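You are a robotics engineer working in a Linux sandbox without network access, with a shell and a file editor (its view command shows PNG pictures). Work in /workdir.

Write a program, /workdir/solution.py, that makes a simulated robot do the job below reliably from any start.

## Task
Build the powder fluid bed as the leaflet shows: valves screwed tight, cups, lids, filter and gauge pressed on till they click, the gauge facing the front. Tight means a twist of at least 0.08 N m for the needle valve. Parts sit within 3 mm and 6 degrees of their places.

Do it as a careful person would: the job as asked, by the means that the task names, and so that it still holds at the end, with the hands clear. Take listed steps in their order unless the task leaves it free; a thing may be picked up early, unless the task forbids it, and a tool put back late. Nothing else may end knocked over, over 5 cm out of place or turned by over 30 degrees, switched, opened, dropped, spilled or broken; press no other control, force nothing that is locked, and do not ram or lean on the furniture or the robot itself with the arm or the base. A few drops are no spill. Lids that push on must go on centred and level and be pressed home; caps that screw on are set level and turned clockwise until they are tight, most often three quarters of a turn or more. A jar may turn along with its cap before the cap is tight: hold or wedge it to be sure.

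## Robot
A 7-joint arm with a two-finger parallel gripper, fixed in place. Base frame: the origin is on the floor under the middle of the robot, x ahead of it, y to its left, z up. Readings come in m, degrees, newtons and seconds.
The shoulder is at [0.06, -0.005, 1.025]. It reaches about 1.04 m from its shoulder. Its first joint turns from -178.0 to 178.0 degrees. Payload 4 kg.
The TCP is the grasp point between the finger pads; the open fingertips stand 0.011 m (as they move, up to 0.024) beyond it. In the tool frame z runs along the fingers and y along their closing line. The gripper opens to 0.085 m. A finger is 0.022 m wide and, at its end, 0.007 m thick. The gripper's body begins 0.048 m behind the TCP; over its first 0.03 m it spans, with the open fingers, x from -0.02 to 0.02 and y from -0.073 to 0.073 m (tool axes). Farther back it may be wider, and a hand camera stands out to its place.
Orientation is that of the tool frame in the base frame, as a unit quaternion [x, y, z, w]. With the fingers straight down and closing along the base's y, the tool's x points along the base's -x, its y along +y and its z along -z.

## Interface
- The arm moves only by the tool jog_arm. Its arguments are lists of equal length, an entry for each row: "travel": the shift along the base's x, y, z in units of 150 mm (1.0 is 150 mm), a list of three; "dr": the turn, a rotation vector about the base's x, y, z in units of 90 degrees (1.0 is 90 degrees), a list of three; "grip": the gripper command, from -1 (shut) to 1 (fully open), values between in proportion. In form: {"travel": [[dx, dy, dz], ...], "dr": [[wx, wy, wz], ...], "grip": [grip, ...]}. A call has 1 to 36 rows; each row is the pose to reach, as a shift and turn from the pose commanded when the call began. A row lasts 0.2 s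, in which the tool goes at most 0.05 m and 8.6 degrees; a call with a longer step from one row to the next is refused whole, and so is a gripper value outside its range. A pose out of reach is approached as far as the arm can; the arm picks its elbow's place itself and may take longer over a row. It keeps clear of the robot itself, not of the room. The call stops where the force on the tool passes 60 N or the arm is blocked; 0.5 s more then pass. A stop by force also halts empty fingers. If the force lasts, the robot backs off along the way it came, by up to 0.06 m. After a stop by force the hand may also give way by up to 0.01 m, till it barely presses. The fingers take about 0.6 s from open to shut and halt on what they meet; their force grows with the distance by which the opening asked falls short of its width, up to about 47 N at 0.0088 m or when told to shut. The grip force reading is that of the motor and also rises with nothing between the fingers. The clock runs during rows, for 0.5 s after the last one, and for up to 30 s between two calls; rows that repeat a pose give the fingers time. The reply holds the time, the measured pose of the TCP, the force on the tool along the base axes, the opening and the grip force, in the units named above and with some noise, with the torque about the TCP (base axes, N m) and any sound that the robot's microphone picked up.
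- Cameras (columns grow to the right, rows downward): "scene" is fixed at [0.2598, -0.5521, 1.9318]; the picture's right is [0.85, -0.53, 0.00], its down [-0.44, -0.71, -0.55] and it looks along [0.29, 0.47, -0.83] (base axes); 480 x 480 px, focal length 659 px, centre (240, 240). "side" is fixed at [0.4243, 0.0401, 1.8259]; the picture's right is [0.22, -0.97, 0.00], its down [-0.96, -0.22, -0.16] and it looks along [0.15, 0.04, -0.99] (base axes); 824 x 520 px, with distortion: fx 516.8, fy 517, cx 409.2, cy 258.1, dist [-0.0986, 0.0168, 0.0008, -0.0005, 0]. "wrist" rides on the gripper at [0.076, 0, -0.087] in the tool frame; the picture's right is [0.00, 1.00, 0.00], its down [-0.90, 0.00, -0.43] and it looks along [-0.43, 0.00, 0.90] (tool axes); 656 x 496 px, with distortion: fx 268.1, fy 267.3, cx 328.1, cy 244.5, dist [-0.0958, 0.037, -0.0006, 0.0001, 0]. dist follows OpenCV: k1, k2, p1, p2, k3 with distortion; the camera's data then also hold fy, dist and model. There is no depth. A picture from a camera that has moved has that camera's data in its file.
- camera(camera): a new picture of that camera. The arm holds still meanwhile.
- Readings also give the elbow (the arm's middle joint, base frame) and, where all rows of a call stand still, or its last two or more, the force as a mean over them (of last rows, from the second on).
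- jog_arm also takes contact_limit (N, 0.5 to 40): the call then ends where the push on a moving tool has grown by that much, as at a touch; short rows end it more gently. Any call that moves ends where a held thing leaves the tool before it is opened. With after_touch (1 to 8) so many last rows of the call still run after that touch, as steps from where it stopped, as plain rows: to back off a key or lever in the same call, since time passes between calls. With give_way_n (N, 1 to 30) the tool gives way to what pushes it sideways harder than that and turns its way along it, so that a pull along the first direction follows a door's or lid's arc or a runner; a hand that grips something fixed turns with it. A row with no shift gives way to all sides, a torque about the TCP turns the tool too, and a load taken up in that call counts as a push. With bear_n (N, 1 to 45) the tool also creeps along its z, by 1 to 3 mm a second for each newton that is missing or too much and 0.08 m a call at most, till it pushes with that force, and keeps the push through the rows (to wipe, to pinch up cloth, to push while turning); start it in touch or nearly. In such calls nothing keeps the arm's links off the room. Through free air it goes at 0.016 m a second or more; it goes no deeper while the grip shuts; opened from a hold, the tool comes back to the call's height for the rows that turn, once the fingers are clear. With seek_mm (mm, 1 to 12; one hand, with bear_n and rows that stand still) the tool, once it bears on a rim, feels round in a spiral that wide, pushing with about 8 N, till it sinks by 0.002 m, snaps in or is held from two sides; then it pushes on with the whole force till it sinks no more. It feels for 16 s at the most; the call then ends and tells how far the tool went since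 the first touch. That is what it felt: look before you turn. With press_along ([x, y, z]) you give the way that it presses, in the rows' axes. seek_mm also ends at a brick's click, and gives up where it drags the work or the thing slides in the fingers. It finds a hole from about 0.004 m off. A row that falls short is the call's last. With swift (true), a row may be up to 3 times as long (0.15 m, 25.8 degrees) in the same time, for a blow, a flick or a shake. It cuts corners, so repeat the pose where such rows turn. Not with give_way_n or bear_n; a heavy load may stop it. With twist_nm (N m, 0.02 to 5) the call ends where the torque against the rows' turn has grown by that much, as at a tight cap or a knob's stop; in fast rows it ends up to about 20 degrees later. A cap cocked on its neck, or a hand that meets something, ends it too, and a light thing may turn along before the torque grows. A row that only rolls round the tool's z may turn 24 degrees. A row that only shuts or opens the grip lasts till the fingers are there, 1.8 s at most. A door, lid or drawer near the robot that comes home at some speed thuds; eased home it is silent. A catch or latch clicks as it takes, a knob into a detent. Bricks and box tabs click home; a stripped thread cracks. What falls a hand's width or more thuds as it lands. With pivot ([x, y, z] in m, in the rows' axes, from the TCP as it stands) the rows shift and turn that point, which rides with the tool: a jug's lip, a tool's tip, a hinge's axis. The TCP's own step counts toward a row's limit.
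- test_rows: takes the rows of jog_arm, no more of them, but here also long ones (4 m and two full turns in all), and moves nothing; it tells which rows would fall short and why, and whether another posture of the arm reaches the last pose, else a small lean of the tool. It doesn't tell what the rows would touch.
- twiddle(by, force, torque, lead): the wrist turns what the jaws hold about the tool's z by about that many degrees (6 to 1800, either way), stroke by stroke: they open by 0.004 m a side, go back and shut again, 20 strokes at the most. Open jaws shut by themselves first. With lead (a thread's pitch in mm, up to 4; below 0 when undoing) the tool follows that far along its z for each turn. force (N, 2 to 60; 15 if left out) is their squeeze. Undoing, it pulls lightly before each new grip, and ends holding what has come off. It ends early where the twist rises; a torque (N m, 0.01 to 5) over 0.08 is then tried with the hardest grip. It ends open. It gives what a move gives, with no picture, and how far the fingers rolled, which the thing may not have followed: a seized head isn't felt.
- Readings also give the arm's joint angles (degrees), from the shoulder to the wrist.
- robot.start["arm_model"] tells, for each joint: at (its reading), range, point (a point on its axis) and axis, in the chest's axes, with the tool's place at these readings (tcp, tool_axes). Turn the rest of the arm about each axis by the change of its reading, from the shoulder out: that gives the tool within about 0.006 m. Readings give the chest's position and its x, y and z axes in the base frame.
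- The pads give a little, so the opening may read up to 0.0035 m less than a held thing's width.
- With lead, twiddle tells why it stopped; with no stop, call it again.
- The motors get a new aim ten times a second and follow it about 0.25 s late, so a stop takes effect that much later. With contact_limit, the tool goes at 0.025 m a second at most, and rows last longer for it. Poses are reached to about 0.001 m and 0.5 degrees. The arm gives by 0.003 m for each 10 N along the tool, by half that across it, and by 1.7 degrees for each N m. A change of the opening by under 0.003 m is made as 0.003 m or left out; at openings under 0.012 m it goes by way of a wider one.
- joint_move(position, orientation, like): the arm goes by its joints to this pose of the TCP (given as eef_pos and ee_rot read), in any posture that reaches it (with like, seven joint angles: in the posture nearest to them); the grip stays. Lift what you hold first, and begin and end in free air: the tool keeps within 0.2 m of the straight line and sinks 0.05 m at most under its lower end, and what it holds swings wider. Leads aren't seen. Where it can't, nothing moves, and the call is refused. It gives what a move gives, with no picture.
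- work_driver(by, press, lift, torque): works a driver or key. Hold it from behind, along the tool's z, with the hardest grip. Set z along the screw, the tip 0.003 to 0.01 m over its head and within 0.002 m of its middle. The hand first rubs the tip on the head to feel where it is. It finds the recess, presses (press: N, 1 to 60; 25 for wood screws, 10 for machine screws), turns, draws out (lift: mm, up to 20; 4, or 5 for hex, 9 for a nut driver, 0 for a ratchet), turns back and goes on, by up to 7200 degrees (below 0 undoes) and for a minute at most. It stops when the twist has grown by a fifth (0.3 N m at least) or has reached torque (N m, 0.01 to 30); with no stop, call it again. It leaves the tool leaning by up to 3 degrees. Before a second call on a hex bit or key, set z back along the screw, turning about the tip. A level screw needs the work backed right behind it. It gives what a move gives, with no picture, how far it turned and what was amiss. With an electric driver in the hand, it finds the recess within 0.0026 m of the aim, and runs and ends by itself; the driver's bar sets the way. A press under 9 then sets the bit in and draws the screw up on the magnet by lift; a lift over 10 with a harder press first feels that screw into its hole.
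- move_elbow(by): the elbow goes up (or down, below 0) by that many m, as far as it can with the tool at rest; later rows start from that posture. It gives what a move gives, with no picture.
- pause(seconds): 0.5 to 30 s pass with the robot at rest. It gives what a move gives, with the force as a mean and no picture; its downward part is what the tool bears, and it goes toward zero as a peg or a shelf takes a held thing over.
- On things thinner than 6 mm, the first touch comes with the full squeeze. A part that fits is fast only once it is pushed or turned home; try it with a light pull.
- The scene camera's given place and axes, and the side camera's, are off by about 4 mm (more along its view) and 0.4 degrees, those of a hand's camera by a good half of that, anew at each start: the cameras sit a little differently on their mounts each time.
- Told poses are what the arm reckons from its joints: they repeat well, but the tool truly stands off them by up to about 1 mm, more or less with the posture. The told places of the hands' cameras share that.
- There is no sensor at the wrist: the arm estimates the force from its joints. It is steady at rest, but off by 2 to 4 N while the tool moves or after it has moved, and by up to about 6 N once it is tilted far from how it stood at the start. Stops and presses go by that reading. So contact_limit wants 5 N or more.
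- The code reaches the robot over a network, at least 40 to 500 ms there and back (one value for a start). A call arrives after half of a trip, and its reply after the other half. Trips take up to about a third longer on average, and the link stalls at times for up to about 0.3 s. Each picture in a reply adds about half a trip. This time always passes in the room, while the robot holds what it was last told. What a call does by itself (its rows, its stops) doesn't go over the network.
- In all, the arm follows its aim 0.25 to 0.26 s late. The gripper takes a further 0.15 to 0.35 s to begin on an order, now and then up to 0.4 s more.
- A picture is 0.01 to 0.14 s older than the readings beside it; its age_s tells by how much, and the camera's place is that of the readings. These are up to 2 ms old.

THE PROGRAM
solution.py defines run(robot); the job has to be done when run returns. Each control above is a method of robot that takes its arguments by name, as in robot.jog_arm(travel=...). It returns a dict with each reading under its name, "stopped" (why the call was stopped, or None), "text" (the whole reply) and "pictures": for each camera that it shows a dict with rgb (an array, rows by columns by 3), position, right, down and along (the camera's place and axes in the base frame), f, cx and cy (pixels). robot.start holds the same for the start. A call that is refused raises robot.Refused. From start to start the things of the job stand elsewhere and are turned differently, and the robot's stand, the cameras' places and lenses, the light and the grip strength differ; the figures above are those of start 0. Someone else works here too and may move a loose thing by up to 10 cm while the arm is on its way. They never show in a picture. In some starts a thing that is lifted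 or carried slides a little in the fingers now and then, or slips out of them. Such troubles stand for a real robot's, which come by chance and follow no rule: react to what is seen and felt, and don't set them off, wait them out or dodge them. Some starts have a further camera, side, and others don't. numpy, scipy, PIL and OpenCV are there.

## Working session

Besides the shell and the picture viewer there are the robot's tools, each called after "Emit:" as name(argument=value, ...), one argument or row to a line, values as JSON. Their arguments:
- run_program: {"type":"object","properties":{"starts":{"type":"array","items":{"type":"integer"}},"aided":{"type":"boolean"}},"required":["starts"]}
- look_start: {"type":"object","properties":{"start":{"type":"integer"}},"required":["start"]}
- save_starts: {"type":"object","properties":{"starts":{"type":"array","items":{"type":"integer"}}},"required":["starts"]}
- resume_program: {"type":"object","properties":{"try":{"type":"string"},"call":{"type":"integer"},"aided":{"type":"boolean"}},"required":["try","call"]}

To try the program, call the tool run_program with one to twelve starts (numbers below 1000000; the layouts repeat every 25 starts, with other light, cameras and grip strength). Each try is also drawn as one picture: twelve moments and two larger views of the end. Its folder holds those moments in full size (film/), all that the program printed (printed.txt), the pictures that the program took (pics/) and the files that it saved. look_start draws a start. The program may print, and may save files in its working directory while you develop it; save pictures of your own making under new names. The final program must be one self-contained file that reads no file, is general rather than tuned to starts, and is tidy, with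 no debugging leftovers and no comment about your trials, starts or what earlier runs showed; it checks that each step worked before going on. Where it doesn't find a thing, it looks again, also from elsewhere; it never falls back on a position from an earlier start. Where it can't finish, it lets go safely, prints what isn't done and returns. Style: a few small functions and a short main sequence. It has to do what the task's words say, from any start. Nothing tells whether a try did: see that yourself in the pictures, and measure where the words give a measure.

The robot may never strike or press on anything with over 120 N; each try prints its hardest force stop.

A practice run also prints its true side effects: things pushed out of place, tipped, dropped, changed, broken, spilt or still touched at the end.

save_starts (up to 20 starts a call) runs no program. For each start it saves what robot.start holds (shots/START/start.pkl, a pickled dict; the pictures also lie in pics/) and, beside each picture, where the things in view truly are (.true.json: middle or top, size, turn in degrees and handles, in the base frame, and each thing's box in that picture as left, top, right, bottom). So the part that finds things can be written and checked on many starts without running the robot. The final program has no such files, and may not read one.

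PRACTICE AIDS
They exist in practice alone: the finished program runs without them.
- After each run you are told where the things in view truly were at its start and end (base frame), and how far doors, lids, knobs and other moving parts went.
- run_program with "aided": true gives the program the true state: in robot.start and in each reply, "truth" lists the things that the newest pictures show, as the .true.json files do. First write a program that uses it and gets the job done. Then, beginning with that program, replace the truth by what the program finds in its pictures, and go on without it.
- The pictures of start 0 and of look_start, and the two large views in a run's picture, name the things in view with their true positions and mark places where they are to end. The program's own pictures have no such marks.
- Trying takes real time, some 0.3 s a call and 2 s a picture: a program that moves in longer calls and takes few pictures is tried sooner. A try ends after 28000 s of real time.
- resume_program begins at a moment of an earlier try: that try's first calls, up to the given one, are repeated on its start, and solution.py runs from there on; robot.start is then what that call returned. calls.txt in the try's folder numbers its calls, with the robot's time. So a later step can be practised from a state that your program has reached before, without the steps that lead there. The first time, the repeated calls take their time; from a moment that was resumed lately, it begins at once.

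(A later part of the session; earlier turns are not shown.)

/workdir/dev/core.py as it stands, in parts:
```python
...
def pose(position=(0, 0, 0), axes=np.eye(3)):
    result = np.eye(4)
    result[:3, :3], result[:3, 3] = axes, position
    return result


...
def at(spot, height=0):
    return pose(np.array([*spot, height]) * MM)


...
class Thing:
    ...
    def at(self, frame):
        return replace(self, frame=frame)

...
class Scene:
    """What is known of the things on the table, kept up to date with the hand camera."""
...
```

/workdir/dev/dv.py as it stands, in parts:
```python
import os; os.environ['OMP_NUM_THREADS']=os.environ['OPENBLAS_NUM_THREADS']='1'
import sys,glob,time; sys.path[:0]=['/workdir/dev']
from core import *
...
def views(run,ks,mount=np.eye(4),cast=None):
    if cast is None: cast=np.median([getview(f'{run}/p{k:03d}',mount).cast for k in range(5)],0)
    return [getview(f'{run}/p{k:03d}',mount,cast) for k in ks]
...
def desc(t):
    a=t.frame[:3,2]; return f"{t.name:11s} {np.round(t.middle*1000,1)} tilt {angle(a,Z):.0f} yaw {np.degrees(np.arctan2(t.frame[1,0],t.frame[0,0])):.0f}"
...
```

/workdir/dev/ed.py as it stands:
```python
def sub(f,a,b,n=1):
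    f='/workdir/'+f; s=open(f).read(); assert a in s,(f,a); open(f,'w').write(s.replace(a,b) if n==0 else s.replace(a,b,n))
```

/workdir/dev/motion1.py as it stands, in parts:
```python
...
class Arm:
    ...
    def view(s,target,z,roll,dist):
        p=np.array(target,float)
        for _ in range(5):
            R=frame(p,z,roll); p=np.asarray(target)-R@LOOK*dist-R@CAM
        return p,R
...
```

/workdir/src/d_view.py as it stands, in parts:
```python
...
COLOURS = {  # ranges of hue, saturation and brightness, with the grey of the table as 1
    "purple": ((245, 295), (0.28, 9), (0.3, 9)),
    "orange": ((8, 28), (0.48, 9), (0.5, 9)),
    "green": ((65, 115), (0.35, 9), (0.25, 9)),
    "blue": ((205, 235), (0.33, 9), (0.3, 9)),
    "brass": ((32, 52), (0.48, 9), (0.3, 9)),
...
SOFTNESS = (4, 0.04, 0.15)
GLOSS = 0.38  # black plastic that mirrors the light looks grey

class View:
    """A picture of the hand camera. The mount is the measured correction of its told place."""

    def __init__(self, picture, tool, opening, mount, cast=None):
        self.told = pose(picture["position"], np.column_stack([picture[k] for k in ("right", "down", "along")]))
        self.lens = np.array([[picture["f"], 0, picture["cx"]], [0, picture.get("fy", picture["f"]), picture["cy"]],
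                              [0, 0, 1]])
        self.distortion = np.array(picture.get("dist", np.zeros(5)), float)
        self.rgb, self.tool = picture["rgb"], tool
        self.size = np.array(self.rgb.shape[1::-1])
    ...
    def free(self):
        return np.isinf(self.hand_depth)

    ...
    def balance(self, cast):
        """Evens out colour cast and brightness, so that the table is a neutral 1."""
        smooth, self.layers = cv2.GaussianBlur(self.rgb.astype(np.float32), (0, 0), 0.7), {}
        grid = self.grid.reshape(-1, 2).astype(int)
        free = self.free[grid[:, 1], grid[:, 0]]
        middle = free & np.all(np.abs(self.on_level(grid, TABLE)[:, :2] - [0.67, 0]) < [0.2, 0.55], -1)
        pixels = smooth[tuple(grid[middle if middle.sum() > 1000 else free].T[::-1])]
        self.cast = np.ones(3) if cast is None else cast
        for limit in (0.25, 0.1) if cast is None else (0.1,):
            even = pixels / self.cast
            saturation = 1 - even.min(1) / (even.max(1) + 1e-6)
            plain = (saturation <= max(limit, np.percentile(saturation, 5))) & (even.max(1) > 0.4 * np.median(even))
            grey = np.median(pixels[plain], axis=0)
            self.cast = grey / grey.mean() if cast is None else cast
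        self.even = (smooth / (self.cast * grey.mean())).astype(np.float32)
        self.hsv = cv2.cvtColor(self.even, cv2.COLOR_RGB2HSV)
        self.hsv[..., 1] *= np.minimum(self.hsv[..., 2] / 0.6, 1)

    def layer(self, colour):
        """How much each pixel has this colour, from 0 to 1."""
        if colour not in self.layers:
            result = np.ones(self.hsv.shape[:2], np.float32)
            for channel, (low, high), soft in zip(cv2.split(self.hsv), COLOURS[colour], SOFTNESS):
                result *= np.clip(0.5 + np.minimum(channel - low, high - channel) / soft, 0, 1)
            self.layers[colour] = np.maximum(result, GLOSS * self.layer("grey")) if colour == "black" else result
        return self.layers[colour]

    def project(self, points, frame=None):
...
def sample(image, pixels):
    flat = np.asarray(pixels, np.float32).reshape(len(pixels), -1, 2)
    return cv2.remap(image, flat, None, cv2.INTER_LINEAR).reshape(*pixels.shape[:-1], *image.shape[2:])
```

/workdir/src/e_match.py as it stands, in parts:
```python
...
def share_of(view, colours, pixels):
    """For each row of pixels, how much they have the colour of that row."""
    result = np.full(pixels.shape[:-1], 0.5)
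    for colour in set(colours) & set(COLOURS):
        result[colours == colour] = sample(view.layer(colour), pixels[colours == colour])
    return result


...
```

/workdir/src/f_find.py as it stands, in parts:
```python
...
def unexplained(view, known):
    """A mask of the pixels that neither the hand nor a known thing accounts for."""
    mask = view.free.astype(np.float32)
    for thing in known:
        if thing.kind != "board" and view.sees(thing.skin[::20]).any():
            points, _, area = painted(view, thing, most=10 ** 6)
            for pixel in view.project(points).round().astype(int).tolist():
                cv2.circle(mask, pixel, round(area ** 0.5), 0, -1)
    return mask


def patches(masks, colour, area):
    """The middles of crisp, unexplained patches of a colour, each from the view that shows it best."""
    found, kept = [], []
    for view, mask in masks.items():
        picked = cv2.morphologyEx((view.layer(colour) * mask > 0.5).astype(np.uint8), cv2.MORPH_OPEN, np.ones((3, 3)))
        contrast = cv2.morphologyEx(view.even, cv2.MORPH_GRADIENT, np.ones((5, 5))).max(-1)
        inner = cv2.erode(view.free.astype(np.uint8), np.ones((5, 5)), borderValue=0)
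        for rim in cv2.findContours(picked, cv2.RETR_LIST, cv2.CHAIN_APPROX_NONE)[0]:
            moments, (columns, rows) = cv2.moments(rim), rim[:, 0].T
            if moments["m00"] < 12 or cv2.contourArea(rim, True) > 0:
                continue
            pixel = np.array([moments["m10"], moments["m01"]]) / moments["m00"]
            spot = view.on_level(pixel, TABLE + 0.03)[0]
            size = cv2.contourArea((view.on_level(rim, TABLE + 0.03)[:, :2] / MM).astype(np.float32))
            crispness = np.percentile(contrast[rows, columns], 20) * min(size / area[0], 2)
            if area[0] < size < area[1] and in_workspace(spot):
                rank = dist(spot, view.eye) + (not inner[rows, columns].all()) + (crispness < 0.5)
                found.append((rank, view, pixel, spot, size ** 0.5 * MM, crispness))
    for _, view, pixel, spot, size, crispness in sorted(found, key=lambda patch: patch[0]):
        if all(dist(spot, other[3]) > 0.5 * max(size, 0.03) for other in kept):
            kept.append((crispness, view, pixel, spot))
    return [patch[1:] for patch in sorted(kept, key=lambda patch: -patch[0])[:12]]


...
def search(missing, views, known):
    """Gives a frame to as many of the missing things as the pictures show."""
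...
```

```bash
cd /workdir; grep -n "layer\|\.hsv" src/*.py dev/hook*.py dev/dv.py; cat > /tmp/e.py <<'E'
import sys; sys.path.insert(0,'/workdir/dev')
from ed import sub
sub('src/d_view.py','''        smooth, self.layers = cv2.GaussianBlur(self.rgb.astype(np.float32), (0, 0), 0.7), {}
''','''        smooth = cv2.GaussianBlur(self.rgb.astype(np.float32), (0, 0), 0.7)
''')
sub('src/d_view.py','''        self.hsv = cv2.cvtColor(self.even, cv2.COLOR_RGB2HSV)
        self.hsv[..., 1] *= np.minimum(self.hsv[..., 2] / 0.6, 1)

    def layer(self, colour):
        """How much each pixel has this colour, from 0 to 1."""
        if colour not in self.layers:
            result = np.ones(self.hsv.shape[:2], np.float32)
            for channel, (low, high), soft in zip(cv2.split(self.hsv), COLOURS[colour], SOFTNESS):
                result *= np.clip(0.5 + np.minimum(channel - low, high - channel) / soft, 0, 1)
            self.layers[colour] = np.maximum(result, GLOSS * self.layer("grey")) if colour == "black" else result
        return self.layers[colour]
''','''        self.layers = colour_layers(self.even)
''')
sub('src/d_view.py','''class View:
''','''def colour_layers(picture):
    """How much each pixel has each of the colours, from 0 to 255."""
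    hue, saturation, brightness = cv2.split(cv2.cvtColor(picture, cv2.COLOR_RGB2HSV))
    channels, layers = (hue, saturation * np.minimum(brightness / 0.6, 1), brightness), {}
    for colour, ranges in COLOURS.items():
        share = 255
        for channel, (low, high), soft in zip(channels, ranges, SOFTNESS):
            share = share * np.clip(0.5 + np.minimum(channel - low, high - channel) / soft, 0, 1)
        layers[colour] = share.astype(np.uint8)
    layers["black"] = np.maximum(layers["black"], (GLOSS * layers["grey"]).astype(np.uint8))
    return layers


class View:
''')
sub('src/e_match.py','sample(view.layer(colour), pixels[colours == colour])','sample(view.layers[colour], pixels[colours == colour]) / 255')
sub('src/f_find.py','(view.layer(colour) * mask > 0.5).astype(np.uint8)','(view.layers[colour] > 127) * mask')
sub('src/f_find.py','mask = view.free.astype(np.float32)','mask = view.free.astype(np.uint8)')
E
python3 /tmp/e.py; python3 build.py dev/hook.py dev/hook2.py; cat dev/t_plan.py; cat > /tmp/t.py <<'E'
import sys; sys.path.insert(0,'/workdir/dev')
from dv import *
import resource
print(resource.getrusage(0).ru_maxrss>>10)
t=time.process_time()
V=views('013_start18',range(13)); print(time.process_time()-t,resource.getrusage(0).ru_maxrss>>10)
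print({k:(v.nbytes>>10,v.dtype) for k,v in vars(V[0]).items() if hasattr(v,'nbytes') and v.nbytes>1e4})
sc=Scene(None); search(sc.things[:2],V,[]); sc.search(V)
print(time.process_time()-t,resource.getrusage(0).ru_maxrss>>10)
for x in sc.things: print(desc(x))
E
python3 /tmp/t.py
```

```text
src/d_view.py:65:        smooth, self.layers = cv2.GaussianBlur(self.rgb.astype(np.float32), (0, 0), 0.7), {}
src/d_view.py:78:        self.hsv = cv2.cvtColor(self.even, cv2.COLOR_RGB2HSV)
src/d_view.py:79:        self.hsv[..., 1] *= np.minimum(self.hsv[..., 2] / 0.6, 1)
src/d_view.py:81:    def layer(self, colour):
src/d_view.py:83:        if colour not in self.layers:
src/d_view.py:84:            result = np.ones(self.hsv.shape[:2], np.float32)
src/d_view.py:85:            for channel, (low, high), soft in zip(cv2.split(self.hsv), COLOURS[colour], SOFTNESS):
src/d_view.py:87:            self.layers[colour] = np.maximum(result, GLOSS * self.layer("grey")) if colour == "black" else result
src/d_view.py:88:        return self.layers[colour]
src/e_match.py:46:        result[colours == colour] = sample(view.layer(colour), pixels[colours == colour])
src/f_find.py:55:        picked = cv2.morphologyEx((view.layer(colour) * mask > 0.5).astype(np.uint8), cv2.MORPH_OPEN, np.ones((3, 3)))
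from dv import *
from t_find import err
def one(s):
    run=f'011_start{s}'; t0=time.time(); V=views(run,range(14),pickle.load(open(f'/workdir/runs/{run}/mount2.pk','rb'))); T=truths(V[:5])
    sc=Scene(None); sc.search(V[:5]+V[9:11]+V[12:13]); out=[f'== {s} {time.time()-t0:.0f}s']
    pickle.dump([(t.name,t.frame) for t in sc.things],open(f'/workdir/runs/{run}/things.pk','wb'))
    for t in sc.things:
        e=t.frame is not None and err(t,T)
        if not e or dist(e[0])>3 or not t.small: out.append(f'  {t.name} '+(f"{e[0].round(1)} {np.round(agreement(t,t.views,sc.others(t)),2)} yaw {np.degrees(np.arctan2(t.frame[1,0],t.frame[0,0])):.0f}/{e[2]['yaw']}" if e else 'none'))
    return '\n'.join(out)
if __name__=='__main__':
    import multiprocessing as mp
    for r in mp.Pool(2).imap(one,[int(a) for a in sys.argv[1:]]): print(r,flush=True)
90
1.357675856 249
{'rgb': (953, dtype('uint8')), 'hand_depth': (1271, dtype('float32')), 'even': (3813, dtype('float32'))}
55.903587758 253
base        [578.6  96.5 765. ] tilt 0 yaw 161
leaflet     [843.3  76.  873. ] tilt 65 yaw -92
rack board  [ 561.9 -276.9  753.7] tilt 0 yaw -126
cup board   [534.4 376.8 749. ] tilt 0 yaw -88
filter      [ 653.7 -288.   787.4] tilt 0 yaw -16
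gauge       [ 600.1 -360.6  786.9] tilt 0 yaw -126
valve       [ 471.4 -285.4  771.5] tilt 0 yaw 4
disc        [464.5 441.7 760.6] tilt 0 yaw 2
valve       [ 506.5 -236.3  771.9] tilt 0 yaw 7
disc        [466.3 375.2 761.6] tilt 0 yaw 3
valve       [ 541.8 -187.1  772.3] tilt 0 yaw -1
disc        [468.2 308.9 761.8] tilt 0 yaw 1
purple cup  [604.1 319.  788.1] tilt 0 yaw -7
purple lid  [ 563.7 -278.6  763.9] tilt 0 yaw -9
orange cup  [601.3 439.5 787.2] tilt 0 yaw -6
orange lid  [ 524.7 -332.3  763.5] tilt 0 yaw 2
green cup   [542.4 377.5 787.7] tilt 0 yaw 6
green lid   [ 602.8 -225.2  763.6] tilt 0 yaw -6
```

Emit:
run_program(
  starts=[25,26,27,29,31,32],
  aided=true,
)

```text
start 25: the program ran to its end; ended at 1215 s after 510 calls; force stops 0; side effects: none; picture: runs/014_start25/film.png
truly, at the start (base frame, m): fluid bed base middle [0.671, 0.112, 0.765], turned -144.0 degrees; porous disc middle [0.574, 0.482, 0.763], turned 27.0 degrees; porous disc middle [0.604, 0.423, 0.763], turned 27.0 degrees; porous disc middle [0.633, 0.364, 0.763], turned 27.0 degrees; powder cup middle [0.752, 0.43, 0.788], turned -63.0 degrees; cup lid middle [0.673, -0.188, 0.765], turned -78.0 degrees; needle valve middle [0.592, -0.144, 0.772], turned -78.0 degrees; powder cup middle [0.699, 0.537, 0.788], turned -63.0 degrees; cup lid middle [0.704, -0.252, 0.765], turned -164.0 degrees; needle valve middle [0.604, -0.203, 0.772], turned -78.0 degrees; powder cup middle [0.672, 0.457, 0.788], turned -63.0 degrees; cup lid middle [0.659, -0.124, 0.765], turned -78.0 degrees; needle valve middle [0.617, -0.262, 0.772], turned -78.0 degrees; air gauge middle [0.758, -0.216, 0.787], turned -78.0 degrees; air filter middle [0.717, -0.153, 0.766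], turned -168.0 degrees; valve and lid board middle [0.671, -0.189, 0.753], turned -78.0 degrees
truly, at the end (base frame, m): fluid bed base middle [0.672, 0.112, 0.765], turned -144.0 degrees; porous disc middle [0.596, 0.021, 0.791], turned -4.0 degrees; porous disc middle [0.665, 0.071, 0.791], turned -3.0 degrees; porous disc middle [0.735, 0.12, 0.791], turned 1.0 degrees; powder cup middle [0.734, 0.12, 0.81], turned -91.0 degrees; cup lid middle [0.734, 0.12, 0.853], turned -54.0 degrees; needle valve middle [0.624, 0.127, 0.783], turned -45.0 degrees; powder cup middle [0.665, 0.07, 0.81], turned -105.0 degrees; cup lid middle [0.665, 0.07, 0.853], turned -136.0 degrees; needle valve middle [0.694, 0.177, 0.783], turned -21.0 degrees; powder cup middle [0.596, 0.021, 0.81], turned -93.0 degrees; cup lid middle [0.596, 0.021, 0.853], turned -66.0 degrees; needle valve middle [0.555, 0.078, 0.783], turned -67.0 degrees; air gauge middle [0.797, 0.158, 0.799], turned -144.0 degrees; air filter middle [0.715, -0.154, 0.766], turned -166.0 degrees; valve and lid board middle [0.671, -0.189, 0.753], turned -78.0 degrees
Trying again: the fingers did not get the disc.
Trying again: the arm was stopped on its way.
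Trying again: no way to grip the filter.
Trying again: no way to grip the filter.
Trying again: no way to grip the filter.
Trying again: no way to grip the filter.
Trying again: no way to grip the filter.
Trying again: no way to grip the filter.
Not done: filter
cpu 132 calls 510 t 1214.9

start 26: the program ran to its end; ended at 956 s after 469 calls; force stops 0; side effects: none; picture: runs/014_start26/film.png
truly, at the start (base frame, m): fluid bed base middle [0.696, -0.05, 0.765], turned -95.0 degrees; porous disc middle [0.527, 0.303, 0.763], turned 16.0 degrees; porous disc middle [0.545, 0.24, 0.763], turned 16.0 degrees; porous disc middle [0.563, 0.177, 0.763], turned 16.0 degrees; powder cup middle [0.692, 0.22, 0.788], turned -74.0 degrees; cup lid middle [0.599, -0.39, 0.765], turned -87.0 degrees; needle valve middle [0.527, -0.334, 0.772], turned -87.0 degrees; powder cup middle [0.659, 0.335, 0.788], turned -74.0 degrees; cup lid middle [0.602, -0.456, 0.765], turned -87.0 degrees; needle valve middle [0.529, -0.394, 0.772], turned -87.0 degrees; powder cup middle [0.598, 0.279, 0.777], turned -178.0 degrees; cup lid middle [0.596, -0.324, 0.765], turned -87.0 degrees; needle valve middle [0.532, -0.454, 0.772], turned -87.0 degrees; air gauge middle [0.679, -0.431, 0.787], turned -87.0 degrees; air filter middle [0.675, -0.342, 0.788], turned -87.0 degrees; cup and disc board middle [0.61, 0.259, 0.749], turned -74.0 degrees
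truly, at the end (base frame, m): fluid bed base middle [0.696, -0.051, 0.765], turned -95.0 degrees; porous disc middle [0.716, -0.168, 0.791], turned -24.0 degrees; porous disc middle [0.723, -0.083, 0.791], turned -13.0 degrees; porous disc middle [0.73, 0.002, 0.791], turned -10.0 degrees; powder cup middle [0.73, 0.001, 0.81], turned -88.0 degrees; cup lid middle [0.73, 0.001, 0.853], turned -57.0 degrees; needle valve middle [0.653, -0.077, 0.786], turned 0.0 degrees; powder cup middle [0.723, -0.083, 0.81], turned -108.0 degrees; cup lid middle [0.723, -0.083, 0.853], turned -56.0 degrees; needle valve middle [0.661, 0.008, 0.786], turned 1.0 degrees; powder cup middle [0.715, -0.168, 0.81], turned -119.0 degrees; cup lid middle [0.715, -0.168, 0.853], turned -66.0 degrees; needle valve middle [0.646, -0.162, 0.783], turned -54.0 degrees; air gauge middle [0.816, 0.091, 0.755], turned 92.0 degrees; air filter middle [0.672, 0.08, 0.8], turned -41.0 degrees; cup and disc board middle [0.61, 0.259, 0.749], turned -74.0 degrees
Trying again: no way to grip the gauge.
Trying again: no way to grip the gauge.
Trying again: no way to grip the gauge.
Trying again: no way to grip the gauge.
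Trying again: no way to grip the gauge.
Trying again: no way to grip the gauge.
Not done: gauge
cpu 175 calls 469 t 956.0

start 27: the program ran to its end; ended at 830 s after 444 calls; force stops 0; side effects: none; picture: runs/014_start27/film.png
truly, at the start (base frame, m): fluid bed base middle [0.632, -0.028, 0.765], turned -1.0 degrees; porous disc middle [0.594, 0.283, 0.763], turned -9.0 degrees; porous disc middle [0.584, 0.218, 0.763], turned -9.0 degrees; porous disc middle [0.574, 0.152, 0.763], turned -9.0 degrees; powder cup middle [0.709, 0.138, 0.788], turned -99.0 degrees; cup lid middle [0.65, -0.363, 0.765], turned -85.0 degrees; needle valve middle [0.549, -0.308, 0.767], turned -127.0 degrees; powder cup middle [0.727, 0.256, 0.788], turned -99.0 degrees; cup lid middle [0.655, -0.429, 0.765], turned -85.0 degrees; needle valve middle [0.58, -0.369, 0.772], turned -85.0 degrees; powder cup middle [0.659, 0.206, 0.788], turned -99.0 degrees; cup lid middle [0.644, -0.297, 0.765], turned -85.0 degrees; needle valve middle [0.585, -0.429, 0.772], turned -85.0 degrees; air gauge middle [0.712, -0.402, 0.784], turned -111.0 degrees; air filter middle [0.724, -0.312, 0.788], turned -85.0 degrees; cup and disc board middle [0.651, 0.207, 0.749], turned -99.0 degrees
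truly, at the end (base frame, m): fluid bed base middle [0.632, -0.029, 0.765], turned -1.0 degrees; porous disc middle [0.578, 0.002, 0.791], turned -36.0 degrees; porous disc middle [0.748, -0.001, 0.791], turned -26.0 degrees; porous disc middle [0.663, 0.001, 0.791], turned -28.0 degrees; powder cup middle [0.578, 0.003, 0.81], turned -111.0 degrees; cup lid middle [0.578, 0.003, 0.853], turned -42.0 degrees; needle valve middle [0.746, -0.071, 0.786], turned -76.0 degrees; powder cup middle [0.663, 0.001, 0.81], turned -119.0 degrees; cup lid middle [0.663, 0.001, 0.853], turned -59.0 degrees; needle valve middle [0.576, -0.067, 0.786], turned -104.0 degrees; powder cup middle [0.748, -0.001, 0.81], turned -115.0 degrees; cup lid middle [0.748, -0.001, 0.853], turned -54.0 degrees; needle valve middle [0.661, -0.069, 0.784], turned 170.0 degrees; air gauge middle [0.505, 0.009, 0.799], turned 0.0 degrees; air filter middle [0.504, -0.061, 0.8], turned -65.0 degrees; cup and disc board middle [0.651, 0.207, 0.749], turned -99.0 degrees
The fluid bed is built.
cpu 146 calls 444 t 830.1

start 29: the program ran to its end; ended at 995 s after 513 calls; force stops 0; side effects: none; picture: runs/014_start29/film.png
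truly, at the start (base frame, m): fluid bed base middle [0.62, 0.042, 0.765], turned -39.0 degrees; porous disc middle [0.565, 0.43, 0.763], turned 4.0 degrees; porous disc middle [0.569, 0.364, 0.763], turned 4.0 degrees; porous disc middle [0.573, 0.298, 0.763], turned 4.0 degrees; powder cup middle [0.708, 0.312, 0.788], turned -86.0 degrees; cup lid middle [0.645, -0.259, 0.765], turned -104.0 degrees; needle valve middle [0.592, -0.184, 0.772], turned -104.0 degrees; powder cup middle [0.701, 0.432, 0.788], turned -86.0 degrees; cup lid middle [0.629, -0.323, 0.765], turned -104.0 degrees; needle valve middle [0.577, -0.242, 0.772], turned -104.0 degrees; powder cup middle [0.645, 0.369, 0.788], turned -86.0 degrees; cup lid middle [0.661, -0.195, 0.765], turned -104.0 degrees; needle valve middle [0.563, -0.3, 0.772], turned -104.0 degrees; air gauge middle [0.796, -0.261, 0.75], turned 87.0 degrees; air filter middle [0.732, -0.234, 0.788], turned -104.0 degrees; cup and disc board middle [0.637, 0.368, 0.749], turned -86.0 degrees
truly, at the end (base frame, m): fluid bed base middle [0.62, 0.041, 0.765], turned -39.0 degrees; porous disc middle [0.729, -0.008, 0.791], turned -26.0 degrees; porous disc middle [0.663, 0.045, 0.791], turned -18.0 degrees; porous disc middle [0.597, 0.099, 0.791], turned -19.0 degrees; powder cup middle [0.597, 0.099, 0.81], turned -103.0 degrees; cup lid middle [0.597, 0.099, 0.853], turned -71.0 degrees; needle valve middle [0.685, -0.063, 0.783], turned -100.0 degrees; powder cup middle [0.663, 0.045, 0.81], turned -109.0 degrees; cup lid middle [0.663, 0.045, 0.853], turned -72.0 degrees; needle valve middle [0.552, 0.044, 0.783], turned -65.0 degrees; powder cup middle [0.729, -0.008, 0.81], turned -111.0 degrees; cup lid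 middle [0.729, -0.008, 0.853], turned -87.0 degrees; needle valve middle [0.619, -0.009, 0.783], turned -66.0 degrees; air gauge middle [0.543, 0.149, 0.799], turned -40.0 degrees; air filter middle [0.499, 0.094, 0.8], turned -67.0 degrees; valve and lid board middle [0.643, -0.257, 0.753], turned -104.0 degrees
Trying again: the fingers did not get the disc.
The fluid bed is built.
cpu 143 calls 513 t 994.8

start 31: the program ran to its end; ended at 406 s after 157 calls; force stops 0; side effects: none; picture: runs/014_start31/film.png
truly, at the start (base frame, m): fluid bed base middle [0.576, 0.034, 0.765], turned -165.0 degrees; porous disc middle [0.515, 0.331, 0.763], turned 7.0 degrees; porous disc middle [0.523, 0.265, 0.763], turned 7.0 degrees; porous disc middle [0.532, 0.2, 0.763], turned 7.0 degrees; powder cup middle [0.666, 0.223, 0.788], turned -83.0 degrees; cup lid middle [0.578, -0.296, 0.765], turned -80.0 degrees; needle valve middle [0.499, -0.249, 0.772], turned -80.0 degrees; powder cup middle [0.651, 0.342, 0.788], turned -83.0 degrees; cup lid middle [0.589, -0.362, 0.765], turned -80.0 degrees; needle valve middle [0.48, -0.316, 0.765], turned -17.0 degrees; powder cup middle [0.599, 0.275, 0.788], turned -83.0 degrees; cup lid middle [0.566, -0.231, 0.765], turned -81.0 degrees; needle valve middle [0.519, -0.367, 0.772], turned -80.0 degrees; air gauge middle [0.662, -0.328, 0.787], turned -80.0 degrees; air filter middle [0.606, -0.223, 0.766], turned 177.0 degrees; valve and lid board middle [0.576, -0.297, 0.753], turned -80.0 degrees
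truly, at the end (base frame, m): fluid bed base middle [0.576, 0.034, 0.765], turned -165.0 degrees; porous disc middle [0.515, 0.331, 0.763], turned 7.0 degrees; porous disc middle [0.523, 0.265, 0.763], turned 7.0 degrees; porous disc middle [0.532, 0.2, 0.763], turned 7.0 degrees; powder cup middle [0.666, 0.223, 0.788], turned -83.0 degrees; cup lid middle [0.578, -0.297, 0.765], turned -80.0 degrees; needle valve middle [0.619, 0.087, 0.784], turned 153.0 degrees; powder cup middle [0.651, 0.342, 0.788], turned -83.0 degrees; cup lid middle [0.589, -0.362, 0.765], turned -80.0 degrees; needle valve middle [0.48, -0.316, 0.765], turned -17.0 degrees; powder cup middle [0.599, 0.275, 0.788], turned -83.0 degrees; cup lid middle [0.566, -0.231, 0.765], turned -81.0 degrees; needle valve middle [0.537, 0.065, 0.783], turned -29.0 degrees; air gauge middle [0.662, -0.328, 0.787], turned -80.0 degrees; air filter middle [0.606, -0.223, 0.766], turned 177.0 degrees; cup and disc board middle [0.591, 0.274, 0.749], turned -83.0 degrees
Trying again: no way to grip the valve.
Trying again: no way to grip the valve.
Trying again: no way to grip the valve.
Trying again: no way to grip the valve.
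Trying again: no way to grip the valve.
Trying again: no way to grip the valve.
Not done: valve, disc, disc, disc, purple cup, orange cup, green cup, purple lid, orange lid, green lid, filter, gauge
cpu 81 calls 157 t 405.9

start 32: the program ran to its end; ended at 727 s after 319 calls; force stops 0; side effects: none; picture: runs/014_start32/film.png
truly, at the start (base frame, m): fluid bed base middle [0.709, 0.054, 0.765], turned -87.0 degrees; porous disc middle [0.623, 0.422, 0.763], turned 0.0 degrees; porous disc middle [0.624, 0.356, 0.763], turned 0.0 degrees; porous disc middle [0.624, 0.29, 0.763], turned 0.0 degrees; powder cup middle [0.771, 0.31, 0.777], turned -95.0 degrees; cup lid middle [0.657, -0.267, 0.765], turned -89.0 degrees; needle valve middle [0.586, -0.209, 0.772], turned -89.0 degrees; powder cup middle [0.76, 0.417, 0.788], turned -90.0 degrees; cup lid middle [0.658, -0.333, 0.765], turned -89.0 degrees; needle valve middle [0.587, -0.269, 0.772], turned -89.0 degrees; powder cup middle [0.7, 0.357, 0.788], turned -90.0 degrees; cup lid middle [0.649, -0.183, 0.765], turned -21.0 degrees; needle valve middle [0.588, -0.329, 0.772], turned -89.0 degrees; air gauge middle [0.735, -0.311, 0.787], turned -89.0 degrees; air filter middle [0.734, -0.221, 0.788], turned -89.0 degrees; valve and lid board middle [0.655, -0.268, 0.753], turned -89.0 degrees
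truly, at the end (base frame, m): fluid bed base middle [0.71, 0.054, 0.765], turned -87.0 degrees; porous disc middle [0.603, -0.1, 0.745], turned -50.0 degrees; porous disc middle [0.742, 0.026, 0.791], turned -28.0 degrees; porous disc middle [0.737, 0.111, 0.791], turned -29.0 degrees; powder cup middle [0.767, 0.31, 0.777], turned -177.0 degrees; cup lid middle [0.657, -0.267, 0.765], turned -89.0 degrees; needle valve middle [0.667, 0.107, 0.783], turned -74.0 degrees; powder cup middle [0.76, 0.417, 0.788], turned -90.0 degrees; cup lid middle [0.658, -0.333, 0.765], turned -89.0 degrees; needle valve middle [0.677, -0.063, 0.786], turned -37.0 degrees; powder cup middle [0.7, 0.357, 0.788], turned -90.0 degrees; cup lid middle [0.649, -0.183, 0.765], turned -21.0 degrees; needle valve middle [0.672, 0.022, 0.783], turned -40.0 degrees; air gauge middle [0.735, -0.311, 0.787], turned -89.0 degrees; air filter middle [0.734, -0.221, 0.788], turned -89.0 degrees; valve and lid board middle [0.655, -0.268, 0.753], turned -89.0 degrees
Trying again: the fingers did not get the disc.
Trying again: the fingers did not get the disc.
Trying again: the fingers did not get the disc.
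Trying again: the fingers did not get the disc.
Trying again: the fingers did not get the disc.
Trying again: the fingers did not get the disc.
Not done: disc, purple cup, orange cup, green cup, purple lid, orange lid, green lid, filter, gauge
cpu 99 calls 319 t 727.2
```

```bash
cd /workdir; for r in 014_start26 014_start27 014_start32; do echo == $r; grep -E "twist_nm|STROKE|SCREW|LOWER valve|SITS.*valve" runs/$r/log.txt | sed "s/{'twist_nm': 0.2}//; s/: the torque grew.*//; s/jog_a/j/; s/\['stopped in//" | cut -c1-150; done; tail -qn1 runs/014*/log.txt | sed 's/{.*}//'
```

```text
== 014_start26
LOWER valve True gap [-0.9, 0.4, 2.9] lean 2 roll 5
SITS True valve [-0.0, 0.0, 4.2] 0
STROKE 0.1s pitch 0 sweep 280
#57 j35 t156 p[660.5,7.1,816.0] F[0.7,-1.5,2.7] Tz-0.06 w26.1 j[16,54,31,70,-28,63,-108]  
#62 j35 t171 p[660.0,9.0,814.9] F[2.2,0.5,-1.5] Tz-0.04 w25.5 j[-15,56,-33,68,30,64,123]   row 3
#66 j33 t176 p[660.2,9.1,814.9] F[-1.1,0.6,-0.1] Tz0.07 w25.5 j[-13,56,-30,68,27,63,110]   row 3
SCREW_TIGHT True
LOWER valve True gap [-0.6, 0.3, 3.4] lean 2 roll -2
SITS True valve [0.0, -0.1, 4.4] 0
STROKE 0.0s pitch 0 sweep 280
#97 j35 t234 p[653.3,-77.3,815.7] F[-1.0,-4.3,-0.5] Tz0.03 w25.5 j[9,55,35,70,-31,64,-108]  
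#102 j35 t249 p[653.5,-75.8,815.5] F[1.7,-0.2,0.6] Tz-0.24 w25.5 j[-20,54,-26,69,24,62,109]   row 4
#106 j31 t254 p[653.6,-75.8,815.5] F[0.0,-0.1,-1.3] Tz-0.07 w25.5 j[-19,54,-25,69,23,61,103]   row 3
SCREW_TIGHT True
LOWER valve True gap [-0.4, 0.5, 3.7] lean 8 roll 5
SITS True valve [-0.3, -0.2, 4.5] 0
STROKE 0.0s pitch 0 sweep 280
#138 j35 t312 p[645.6,-162.1,815.5] F[3.5,-3.5,-0.2] Tz0.04 w25.5 j[1,56,35,68,-31,65,-110]  
#143 j35 t335 p[645.7,-162.3,814.2] F[-1.2,-1.4,-0.7] Tz0.0 w25.5 j[1,56,35,68,-31,65,-110]  
#148 j35 t349 p[646.1,-160.8,814.6] F[1.7,1.1,-0.4] Tz-0.01 w26.1 j[-29,56,-30,66,27,64,126]   row 3
#152 j34 t356 p[646.5,-160.6,813.1] F[1.8,1.5,-0.7] Tz0.09 w26.1 j[-24,54,-19,66,17,62,85]   row 7
#156 j28 t367 p[645.1,-161.8,813.7] F[1.9,-3.4,-0.2] Tz0.06 w26.1 j[0,56,34,68,-31,65,-109]  
#161 j36 t387 p[647.0,-161.5,813.1] F[0.9,-1.8,1.1] Tz-0.03 w25.5 j[-14,53,3,67,-2,60,8]  
#165 j34 t397 p[645.8,-161.8,812.9] F[2.2,-0.5,0.4] Tz0.03 w25.5 j[-4,54,24,68,-21,62,-68]   row 23
#169 j12 t402 p[646.3,-160.4,811.6] F[-0.2,0.6,-0.2] Tz0.06 w25.5 j[-3,54,26,68,-23,63,-76]   row 3
SCREW_TIGHT True
== 014_start27
LOWER valve True gap [-0.7, -0.2, 2.9] lean 2 roll -6
SITS True valve [-0.2, 0.0, 4.8] 0
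STROKE 0.1s pitch 0 sweep 280
#56 j35 t146 p[575.4,-66.3,815.8] F[0.2,1.0,-0.3] Tz0.1 w26.0 j[-8,43,0,89,0,49,-9]   row 20
#60 j15 t153 p[575.5,-67.6,815.6] F[-3.8,3.1,0.8] Tz0.2 w26.0 j[11,45,32,90,-28,53,-106]  
#65 j35 t172 p[575.8,-66.4,814.3] F[-1.3,-0.3,1.7] Tz0.33 w25.2 j[-10,43,-4,89,4,48,7]   row 18
#69 j18 t177 p[577.6,-66.5,814.3] F[-2.1,0.6,0.2] Tz0.07 w25.2 j[-9,43,-3,88,2,48,4]   row 2
SCREW_TIGHT True
LOWER valve True gap [-0.4, 0.1, 3.8] lean 8 roll -6
SITS True valve [-0.1, -0.4, 4.4] 0
STROKE 0.1s pitch 0 sweep 280
#99 j35 t233 p[662.0,-67.6,815.3] F[-3.8,1.6,2.5] Tz0.28 w25.2 j[9,55,33,69,-30,64,-115]  
#104 j35 t256 p[662.0,-67.9,814.2] F[-0.4,-0.1,1.2] Tz0.2 w26.0 j[9,55,33,68,-30,65,-116]  
#109 j35 t276 p[662.0,-67.7,812.6] F[0.2,0.4,0.4] Tz0.25 w25.6 j[9,55,33,69,-30,64,-115]  
#114 j36 t289 p[662.1,-68.9,813.5] F[-0.5,-0.3,0.3] Tz0.27 w25.2 j[-21,57,-32,67,29,64,123]   row 3
#118 j36 t294 p[662.1,-68.9,812.3] F[-0.4,0.6,1.6] Tz0.09 w25.2 j[-20,56,-30,67,28,63,116]   row 4
SCREW_TIGHT True
LOWER valve True gap [0.4, -0.0, 3.5] lean 59 roll 91
SITS True valve [-0.1, -0.1, 4.1] 0
STROKE 0.1s pitch 0 sweep 280
#189 j35 t433 p[746.6,-69.8,815.4] F[-0.3,1.8,0.3] Tz0.13 w25.2 j[-8,66,-6,37,6,77,-127]  
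#194 j35 t446 p[747.1,-71.1,815.7] F[0.5,0.5,-0.4] Tz0.0 w26.0 j[-17,72,-46,36,43,82,136]   row 2
#198 j34 t451 p[747.3,-71.3,814.5] F[0.9,2.2,1.4] Tz0.18 w26.0 j[-16,71,-44,36,41,82,122]   row 3
SCREW_TIGHT True
== 014_start32
LOWER valve True gap [-1.2, 0.3, 2.8] lean 2 roll 7
SITS True valve [-0.6, -0.6, 3.3] 0
STROKE 0.1s pitch 0 sweep 280
#57 j35 t159 p[667.2,108.4,815.0] F[4.3,2.4,0.1] Tz-0.18 w25.2 j[23,56,30,65,-27,65,-110]  
#62 j35 t180 p[666.3,107.1,814.7] F[3.6,4.2,0.5] Tz-0.08 w26.0 j[23,56,30,66,-27,65,-110]  
#67 j35 t202 p[666.5,108.3,813.2] F[2.1,2.6,0.3] Tz-0.19 w25.6 j[23,56,29,66,-27,64,-111]  
#72 j36 t223 p[665.5,107.3,812.8] F[-0.5,5.7,-0.3] Tz-0.16 w25.2 j[9,54,-2,65,2,61,8]  
#76 j34 t234 p[666.3,108.7,812.9] F[-0.1,0.4,0.8] Tz-0.22 w25.2 j[20,54,22,66,-20,62,-82]   row 28
#81 j36 t248 p[666.1,107.6,812.0] F[-0.4,1.6,0.6] Tz-0.2 w25.6 j[-5,59,-34,64,32,66,129]   row 3
SCREW_TIGHT True
LOWER valve True gap [-1.0, -0.1, 3.1] lean 2 roll -1
SITS True valve [0.3, -0.3, 3.6] 0
STROKE 0.1s pitch 0 sweep 280
#112 j35 t311 p[671.7,22.8,816.1] F[2.4,1.6,2.2] Tz-0.1 w25.2 j[12,54,22,66,-19,63,-66]   row 30
#116 j6 t318 p[670.9,21.7,815.4] F[0.8,3.8,0.6] Tz-0.19 w25.2 j[16,56,32,67,-29,65,-108]  
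#121 j35 t340 p[671.6,22.5,814.3] F[4.4,4.8,0.3] Tz-0.1 w25.6 j[17,56,32,67,-29,65,-110]  
#126 j35 t361 p[671.2,22.3,813.7] F[4.5,3.5,1.0] Tz-0.25 w26.0 j[17,56,32,67,-29,64,-111]  
#131 j36 t385 p[671.1,22.5,812.7] F[1.9,5.6,0.5] Tz-0.17 w25.2 j[2,53,0,66,0,60,8]  
#135 j34 t398 p[671.5,23.7,812.4] F[-0.3,0.8,0.9] Tz-0.26 w25.6 j[12,54,22,67,-21,62,-78]   row 27
#140 j36 t411 p[671.3,22.8,812.4] F[0.4,1.8,0.4] Tz-0.15 w25.6 j[-13,58,-34,65,31,65,130]   row 3
SCREW_TIGHT True
LOWER valve True gap [-0.2, -0.0, 3.2] lean 3 roll 6
SITS True valve [-0.3, 0.0, 3.1] 0
STROKE 0.0s pitch 0 sweep 280
#172 j35 t475 p[677.3,-62.3,815.9] F[0.5,4.5,-0.2] Tz-0.12 w25.2 j[9,57,34,65,-31,66,-112]  
#177 j35 t490 p[677.2,-62.5,816.0] F[1.0,1.1,0.1] Tz-0.36 w25.6 j[-17,57,-27,62,24,65,117]   row 4
#181 j32 t496 p[677.3,-63.5,815.1] F[0.1,0.6,-0.4] Tz-0.19 w25.6 j[-16,57,-23,63,21,64,102]   row 3
SCREW_TIGHT True
CPU 132  rss 417
CPU 175  rss 430
CPU 146  rss 439
CPU 143  rss 441
CPU 81  rss 344
CPU 99  rss 391
```

```bash
cd /workdir; grep -n "RECOVER" runs/014_start{25,29,32}/log.txt | cut -c1-120; f() { n=$(grep -n RECOVER runs/$1/log.txt | sed -n $2p | cut -d: -f1); sed -n $((n-$3)),$((n+$4))p runs/$1/log.txt | sed 's/ j\[[^]]*\]//; s/jog_a/j/' | cut -c1-170; echo; }; f 014_start25 1 14 0; f 014_start29 1 14 0; f 014_start32 1 14 0;  f 014_start32 3 14 0
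```

```text
runs/014_start25/log.txt:374:RECOVER Mishap('the fingers did not get the disc')
runs/014_start25/log.txt:686:RECOVER Mishap('the arm was stopped on its way')
runs/014_start25/log.txt:711:RECOVER Mishap('no way to grip the filter')
runs/014_start25/log.txt:716:RECOVER Mishap('no way to grip the filter')
runs/014_start25/log.txt:721:RECOVER Mishap('no way to grip the filter')
runs/014_start25/log.txt:726:RECOVER Mishap('no way to grip the filter')
runs/014_start25/log.txt:731:RECOVER Mishap('no way to grip the filter')
runs/014_start25/log.txt:736:RECOVER Mishap('no way to grip the filter')
runs/014_start29/log.txt:276:RECOVER Mishap('the fingers did not get the disc')
runs/014_start32/log.txt:352:RECOVER Mishap('the fingers did not get the disc')
runs/014_start32/log.txt:370:RECOVER Mishap('the fingers did not get the disc')
runs/014_start32/log.txt:387:RECOVER Mishap('the fingers did not get the disc')
runs/014_start32/log.txt:404:RECOVER Mishap('the fingers did not get the disc')
runs/014_start32/log.txt:422:RECOVER Mishap('the fingers did not get the disc')
runs/014_start32/log.txt:439:RECOVER Mishap('the fingers did not get the disc')
  look True 0.2s disc [550.1, 266.3, 746.0] err[1.1, -0.7, 1.0] tilt 0/0
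PLAN 0.5s cost 1.3 disc [550.1, 266.3, 746.0] pitch 0 w33 open 49 holdcost 0.6 -> base [597.0, 20.0, 786.0] tilt 0
#263 j2 t719 p[541.1,263.1,864.3] F[0.6,-0.3,0.8] Tz0.0 w50.4  
#264 j2 t721 p[540.8,262.9,863.5] F[0.7,-0.4,1.0] Tz0.01 w50.4  
#265 j4 t722 p[550.2,266.1,862.2] F[1.2,0.4,1.3] Tz0.06 w50.4  
#266 pic 46
  look True 0.4s disc [550.2, 266.3, 746.1] err[1.2, -0.7, 1.1] tilt 0/0
#267 j2 t725 p[550.5,265.9,805.7] F[2.9,0.7,1.7] Tz-0.09 w50.4  
#268 pic 47
  look True 0.2s disc [550.2, 266.3, 745.9] err[1.2, -0.7, 0.9] tilt 0/0
#269 j1 t727 p[550.0,266.5,805.5] F[0.4,1.8,0.6] Tz-0.09 w50.4  
#270 j9 t730 p[550.6,266.4,770.4] F[1.2,0.2,1.6] Tz-0.04 w50.4 {'contact_limit': 6} 
#271 j2 t732 p[550.9,268.2,774.1] F[0.9,0.2,7.7] Tz-0.03 w0.0  
#272 j2 t735 p[550.9,268.0,774.5] F[1.6,-0.4,0.8] Tz-0.04 w49.7  
RECOVER Mishap('the fingers did not get the disc')

ATTACH valve
PLAN 1.9s cost 1.3 disc [569.5, 364.2, 762.0] pitch 0 w33 open 49 holdcost 0.6 -> base [597.0, 99.0, 786.0] tilt 0
#201 j1 t516 p[684.5,-63.0,863.3] F[2.0,0.7,-1.0] Tz-0.15 w37.1  
#202 j2 t518 p[684.5,-63.0,863.3] F[2.0,0.7,-1.1] Tz-0.16 w49.3  
#203 j23 t523 p[569.1,364.5,862.7] F[2.9,0.3,-0.1] Tz0.05 w49.3  
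#204 pic 31
  look True 0.4s disc [569.5, 364.1, 762.3] err[0.5, 0.1, -0.7] tilt 0/0
#205 j2 t524 p[569.7,364.3,821.6] F[1.8,1.4,-0.3] Tz0.25 w49.3  
#206 pic 32
  look True 0.4s disc [569.5, 364.2, 762.6] err[0.5, 0.2, -0.4] tilt 0/0
#207 j1 t526 p[569.8,364.3,822.2] F[2.4,0.6,0.6] Tz0.02 w49.3  
#208 j9 t528 p[569.7,364.0,786.7] F[0.3,0.9,1.3] Tz0.23 w49.3 {'contact_limit': 6} 
#209 j2 t530 p[571.7,365.3,791.9] F[3.2,3.8,6.1] Tz0.02 w0.0  
#210 j2 t532 p[571.5,365.4,791.3] F[1.8,2.4,0.9] Tz-0.01 w49.3  
RECOVER Mishap('the fingers did not get the disc')

  look True 0.2s disc [595.5, -110.1, 746.3] err[0.5, -1.1, 1.3] tilt 0/0
PLAN 0.6s cost 2.5 disc [595.5, -110.1, 746.3] pitch 0 w33 open 49 holdcost 0.6 -> base [747.0, -59.0, 786.0] tilt 0
#241 j2 t598 p[582.9,-104.6,864.1] F[-0.7,1.0,-1.4] Tz-0.2 w49.1  
#242 j2 t599 p[583.2,-104.7,864.1] F[-0.7,0.9,-1.3] Tz-0.2 w49.1  
#243 j4 t601 p[595.3,-110.4,861.6] F[0.1,1.3,-0.6] Tz-0.16 w49.1  
#244 pic 46
  look True 0.4s disc [595.5, -110.1, 745.9] err[0.5, -1.1, 0.9] tilt 0/0
#245 j2 t603 p[596.2,-110.0,805.6] F[0.7,0.1,0.9] Tz-0.18 w49.1  
#246 pic 47
  look True 0.3s disc [595.4, -109.9, 745.1] err[0.4, -0.9, 0.1] tilt 0/0
#247 j1 t604 p[596.0,-109.5,804.4] F[0.6,0.6,0.3] Tz-0.29 w49.1  
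#248 j9 t607 p[595.3,-110.0,769.5] F[-1.1,1.6,1.7] Tz-0.04 w49.1 {'contact_limit': 6} 
#249 j2 t609 p[596.7,-110.3,773.5] F[-0.8,1.6,5.8] Tz-0.03 w0.0  
#250 j2 t612 p[596.9,-110.2,773.5] F[-0.3,0.8,-0.4] Tz-0.13 w49.1  
RECOVER Mishap('the fingers did not get the disc')

#266 joint0 t638 p[519.9,0.2,1049.5] F[0.2,-0.5,-0.6] Tz-0.13 w48.7  
PLAN 0.8s cost 2.5 disc [599.5, -105.3, 745.9] pitch 0 w33 open 49 holdcost 0.6 -> base [747.0, -59.0, 786.0] tilt 0
#267 j1 t640 p[520.1,-0.1,1049.3] F[0.2,-0.6,-0.6] Tz-0.14 w48.7  
#268 j2 t642 p[520.1,-0.1,1049.3] F[0.2,-0.5,-0.6] Tz-0.14 w48.7  
#269 j10 t644 p[599.0,-106.0,862.7] F[0.8,0.4,0.6] Tz-0.17 w48.7  
#270 pic 50
  look True 0.6s disc [599.8, -105.2, 746.3] err[0.8, -1.2, 1.3] tilt 0/0
#271 j2 t646 p[599.7,-105.5,806.0] F[-0.1,1.2,0.1] Tz-0.11 w48.7  
#272 pic 51
  look True 0.3s disc [599.8, -105.2, 746.0] err[0.8, -1.2, 1.0] tilt 0/0
#273 j1 t648 p[599.3,-105.3,805.2] F[0.1,0.5,0.5] Tz-0.1 w48.7  
#274 j9 t651 p[600.2,-105.2,770.7] F[2.1,0.7,1.6] Tz-0.1 w48.7 {'contact_limit': 6} 
#275 j2 t653 p[601.3,-105.2,773.8] F[1.8,-0.2,6.1] Tz-0.19 w0.0  
#276 j2 t655 p[601.4,-105.2,773.5] F[0.3,0.7,1.8] Tz-0.32 w50.0  
RECOVER Mishap('the fingers did not get the disc')
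```

```bash
cd /workdir; cat > dev/at.sh <<'E'
#!/bin/bash
# at.sh run pattern nth before after
f=/workdir/runs/$1/log.txt; n=$(grep -n -E "$2" $f | sed -n $3p | cut -d: -f1); sed -n $((n-$4)),$((n+$5))p $f | grep -v '^#[0-9]* pic' | sed "s/ j\[[^]]*\]//; s/jog_a/j/; s/'contact_limit'/cl/; s/the force on the tool changed.*/touch/; s/; the commanded pose.*//" | cut -c1-${W:-170}; echo
E
chmod +x dev/at.sh; dev/at.sh 014_start25 RECOVER 1 42 -13;  dev/at.sh 014_start32 RECOVER 1 42 -13
```

```text
PLAN 1.5s cost 7.0 disc [575.1, 480.9, 761.8] pitch 7 w33 open 49 holdcost 0.0 -> None [550.0, 265.0, 740.0] tilt 0
#244 j1 t686 p[662.1,70.2,862.5] F[1.0,0.8,0.9] Tz-0.08 w49.9  
#245 j2 t687 p[661.9,69.9,862.2] F[1.0,0.7,1.0] Tz-0.08 w49.9  
#246 j16 t692 p[569.9,475.6,863.0] F[1.4,-0.4,0.8] Tz0.13 w50.4  
  look True 0.5s disc [575.3, 480.4, 763.1] err[1.3, -1.6, 0.1] tilt 0/0
#248 j2 t694 p[570.3,474.3,820.7] F[1.4,-1.0,1.4] Tz0.08 w49.9  
  look True 0.4s disc [575.1, 480.5, 762.8] err[1.1, -1.5, -0.2] tilt 0/0
#250 j1 t696 p[570.8,474.0,819.8] F[1.5,1.1,1.0] Tz0.01 w50.4  
#251 j9 t699 p[574.0,478.4,785.5] F[1.1,-1.0,1.7] Tz0.12 w50.4 {cl: 6} 
#252 j2 t701 p[573.9,478.4,786.3] F[1.2,-1.0,1.7] Tz0.12 w34.1  
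#253 j5 t703 p[573.5,477.9,806.2] F[1.1,-0.1,1.3] Tz0.12 w34.1  
TAKE True
#254 j11 t706 p[546.9,263.3,869.4] F[1.4,0.5,1.5] Tz0.03 w34.1  
  hold disc shift(tool) [0.8, 0.6, -1.5] rot [0.1, 1.8, 0.0] [0.79, 0.6, 0.97] err[0.4, -0.4, 1.6] tilt 2/0
  look True 0.4s
#256 j3 t709 p[546.7,264.8,774.7] F[2.3,0.4,0.7] Tz-0.02 w34.1  
  hold disc shift(tool) [-0.8, 1.1, 1.2] rot [0.3, -2.8, 0.0] [0.81, 0.64, 0.95] err[1.5, -1.5, 0.5] tilt 3/2
  look True 0.2s
#258 j1 t711 p[546.0,264.9,773.0] F[1.0,1.3,1.5] Tz-0.06 w34.1  
#259 j2 t712 p[546.2,265.4,768.3] F[1.4,0.2,2.8] Tz0.02 w34.1 {cl: 6} ['stopped in row 2: touch
LOWER disc True gap [0.1, 0.5, 0.3] lean 8 roll -1
#260 j2 t714 p[546.1,265.4,768.3] F[1.3,0.6,2.3] Tz0.02 w50.4  
#261 j6 t716 p[541.7,262.9,802.8] F[0.7,-0.2,0.1] Tz-0.09 w50.4  
  look True 0.2s disc [550.1, 266.3, 746.0] err[1.1, -0.7, 1.0] tilt 0/0
PLAN 0.5s cost 1.3 disc [550.1, 266.3, 746.0] pitch 0 w33 open 49 holdcost 0.6 -> base [597.0, 20.0, 786.0] tilt 0

#222 j1 t566 p[738.1,26.8,861.7] F[1.0,0.2,0.2] Tz-0.14 w50.4  
#223 j2 t568 p[738.2,26.9,862.2] F[1.0,0.3,0.5] Tz-0.15 w50.4  
#224 j16 t572 p[617.3,416.7,862.7] F[1.4,-1.3,0.5] Tz-0.03 w50.4  
  look True 0.5s disc [623.0, 421.4, 762.5] err[-0.0, -0.6, -0.5] tilt 0/0
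#226 j2 t574 p[616.9,416.9,820.1] F[0.8,-0.8,0.9] Tz-0.07 w50.4  
  look True 0.4s disc [623.2, 421.2, 763.0] err[0.2, -0.8, -0.0] tilt 0/0
#228 j1 t575 p[617.0,416.7,820.3] F[0.3,-0.3,1.5] Tz-0.06 w50.4  
#229 j9 t578 p[620.3,419.3,786.4] F[0.5,0.6,1.2] Tz-0.03 w50.4 {cl: 6} 
#230 j2 t580 p[620.1,419.1,786.0] F[0.4,0.5,1.2] Tz-0.03 w33.2  
#231 j5 t581 p[620.6,420.1,806.0] F[0.5,0.3,-0.7] Tz-0.15 w33.2  
TAKE True
#232 j21 t586 p[592.4,-109.8,869.0] F[0.1,1.5,-0.1] Tz-0.14 w33.2  
  hold disc shift(tool) [1.7, 1.4, 0.1] rot [0.1, -2.7, 0.0] [0.98, 0.94, 0.93] err[-0.3, -1.4, 0.0] tilt 2/0
  look True 0.5s
#234 j3 t589 p[590.1,-107.1,775.9] F[0.3,-1.5,0.7] Tz-0.17 w33.2  
  hold disc shift(tool) [-0.3, 0.0, 0.4] rot [0.1, -0.6, 0.0] [0.95, 0.85, 0.93] err[0.0, -0.9, -0.3] tilt 1/3
   track green lid [649.7, -183.8, 764.9] moved 0.6 agr [0.64, 1.0, 1.0] err[0.7, -0.8, -0.1] tilt 0/0
  look True 0.2s
#236 j1 t590 p[589.9,-107.2,772.7] F[1.1,-0.6,0.9] Tz-0.01 w33.2  
#237 j2 t592 p[590.0,-106.7,768.3] F[-0.3,-0.3,2.6] Tz-0.11 w33.2 {cl: 6} ['stopped in row 2: touch
LOWER disc True gap [0.2, 0.4, 0.3] lean 11 roll 4
#238 j2 t594 p[590.1,-106.8,768.3] F[-0.2,-0.4,2.2] Tz-0.12 w49.1  
#239 j6 t596 p[583.7,-105.1,803.4] F[1.0,0.3,-1.3] Tz-0.18 w49.1  
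  look True 0.2s disc [595.5, -110.1, 746.3] err[0.5, -1.1, 1.3] tilt 0/0
PLAN 0.6s cost 2.5 disc [595.5, -110.1, 746.3] pitch 0 w33 open 49 holdcost 0.6 -> base [747.0, -59.0, 786.0] tilt 0
```

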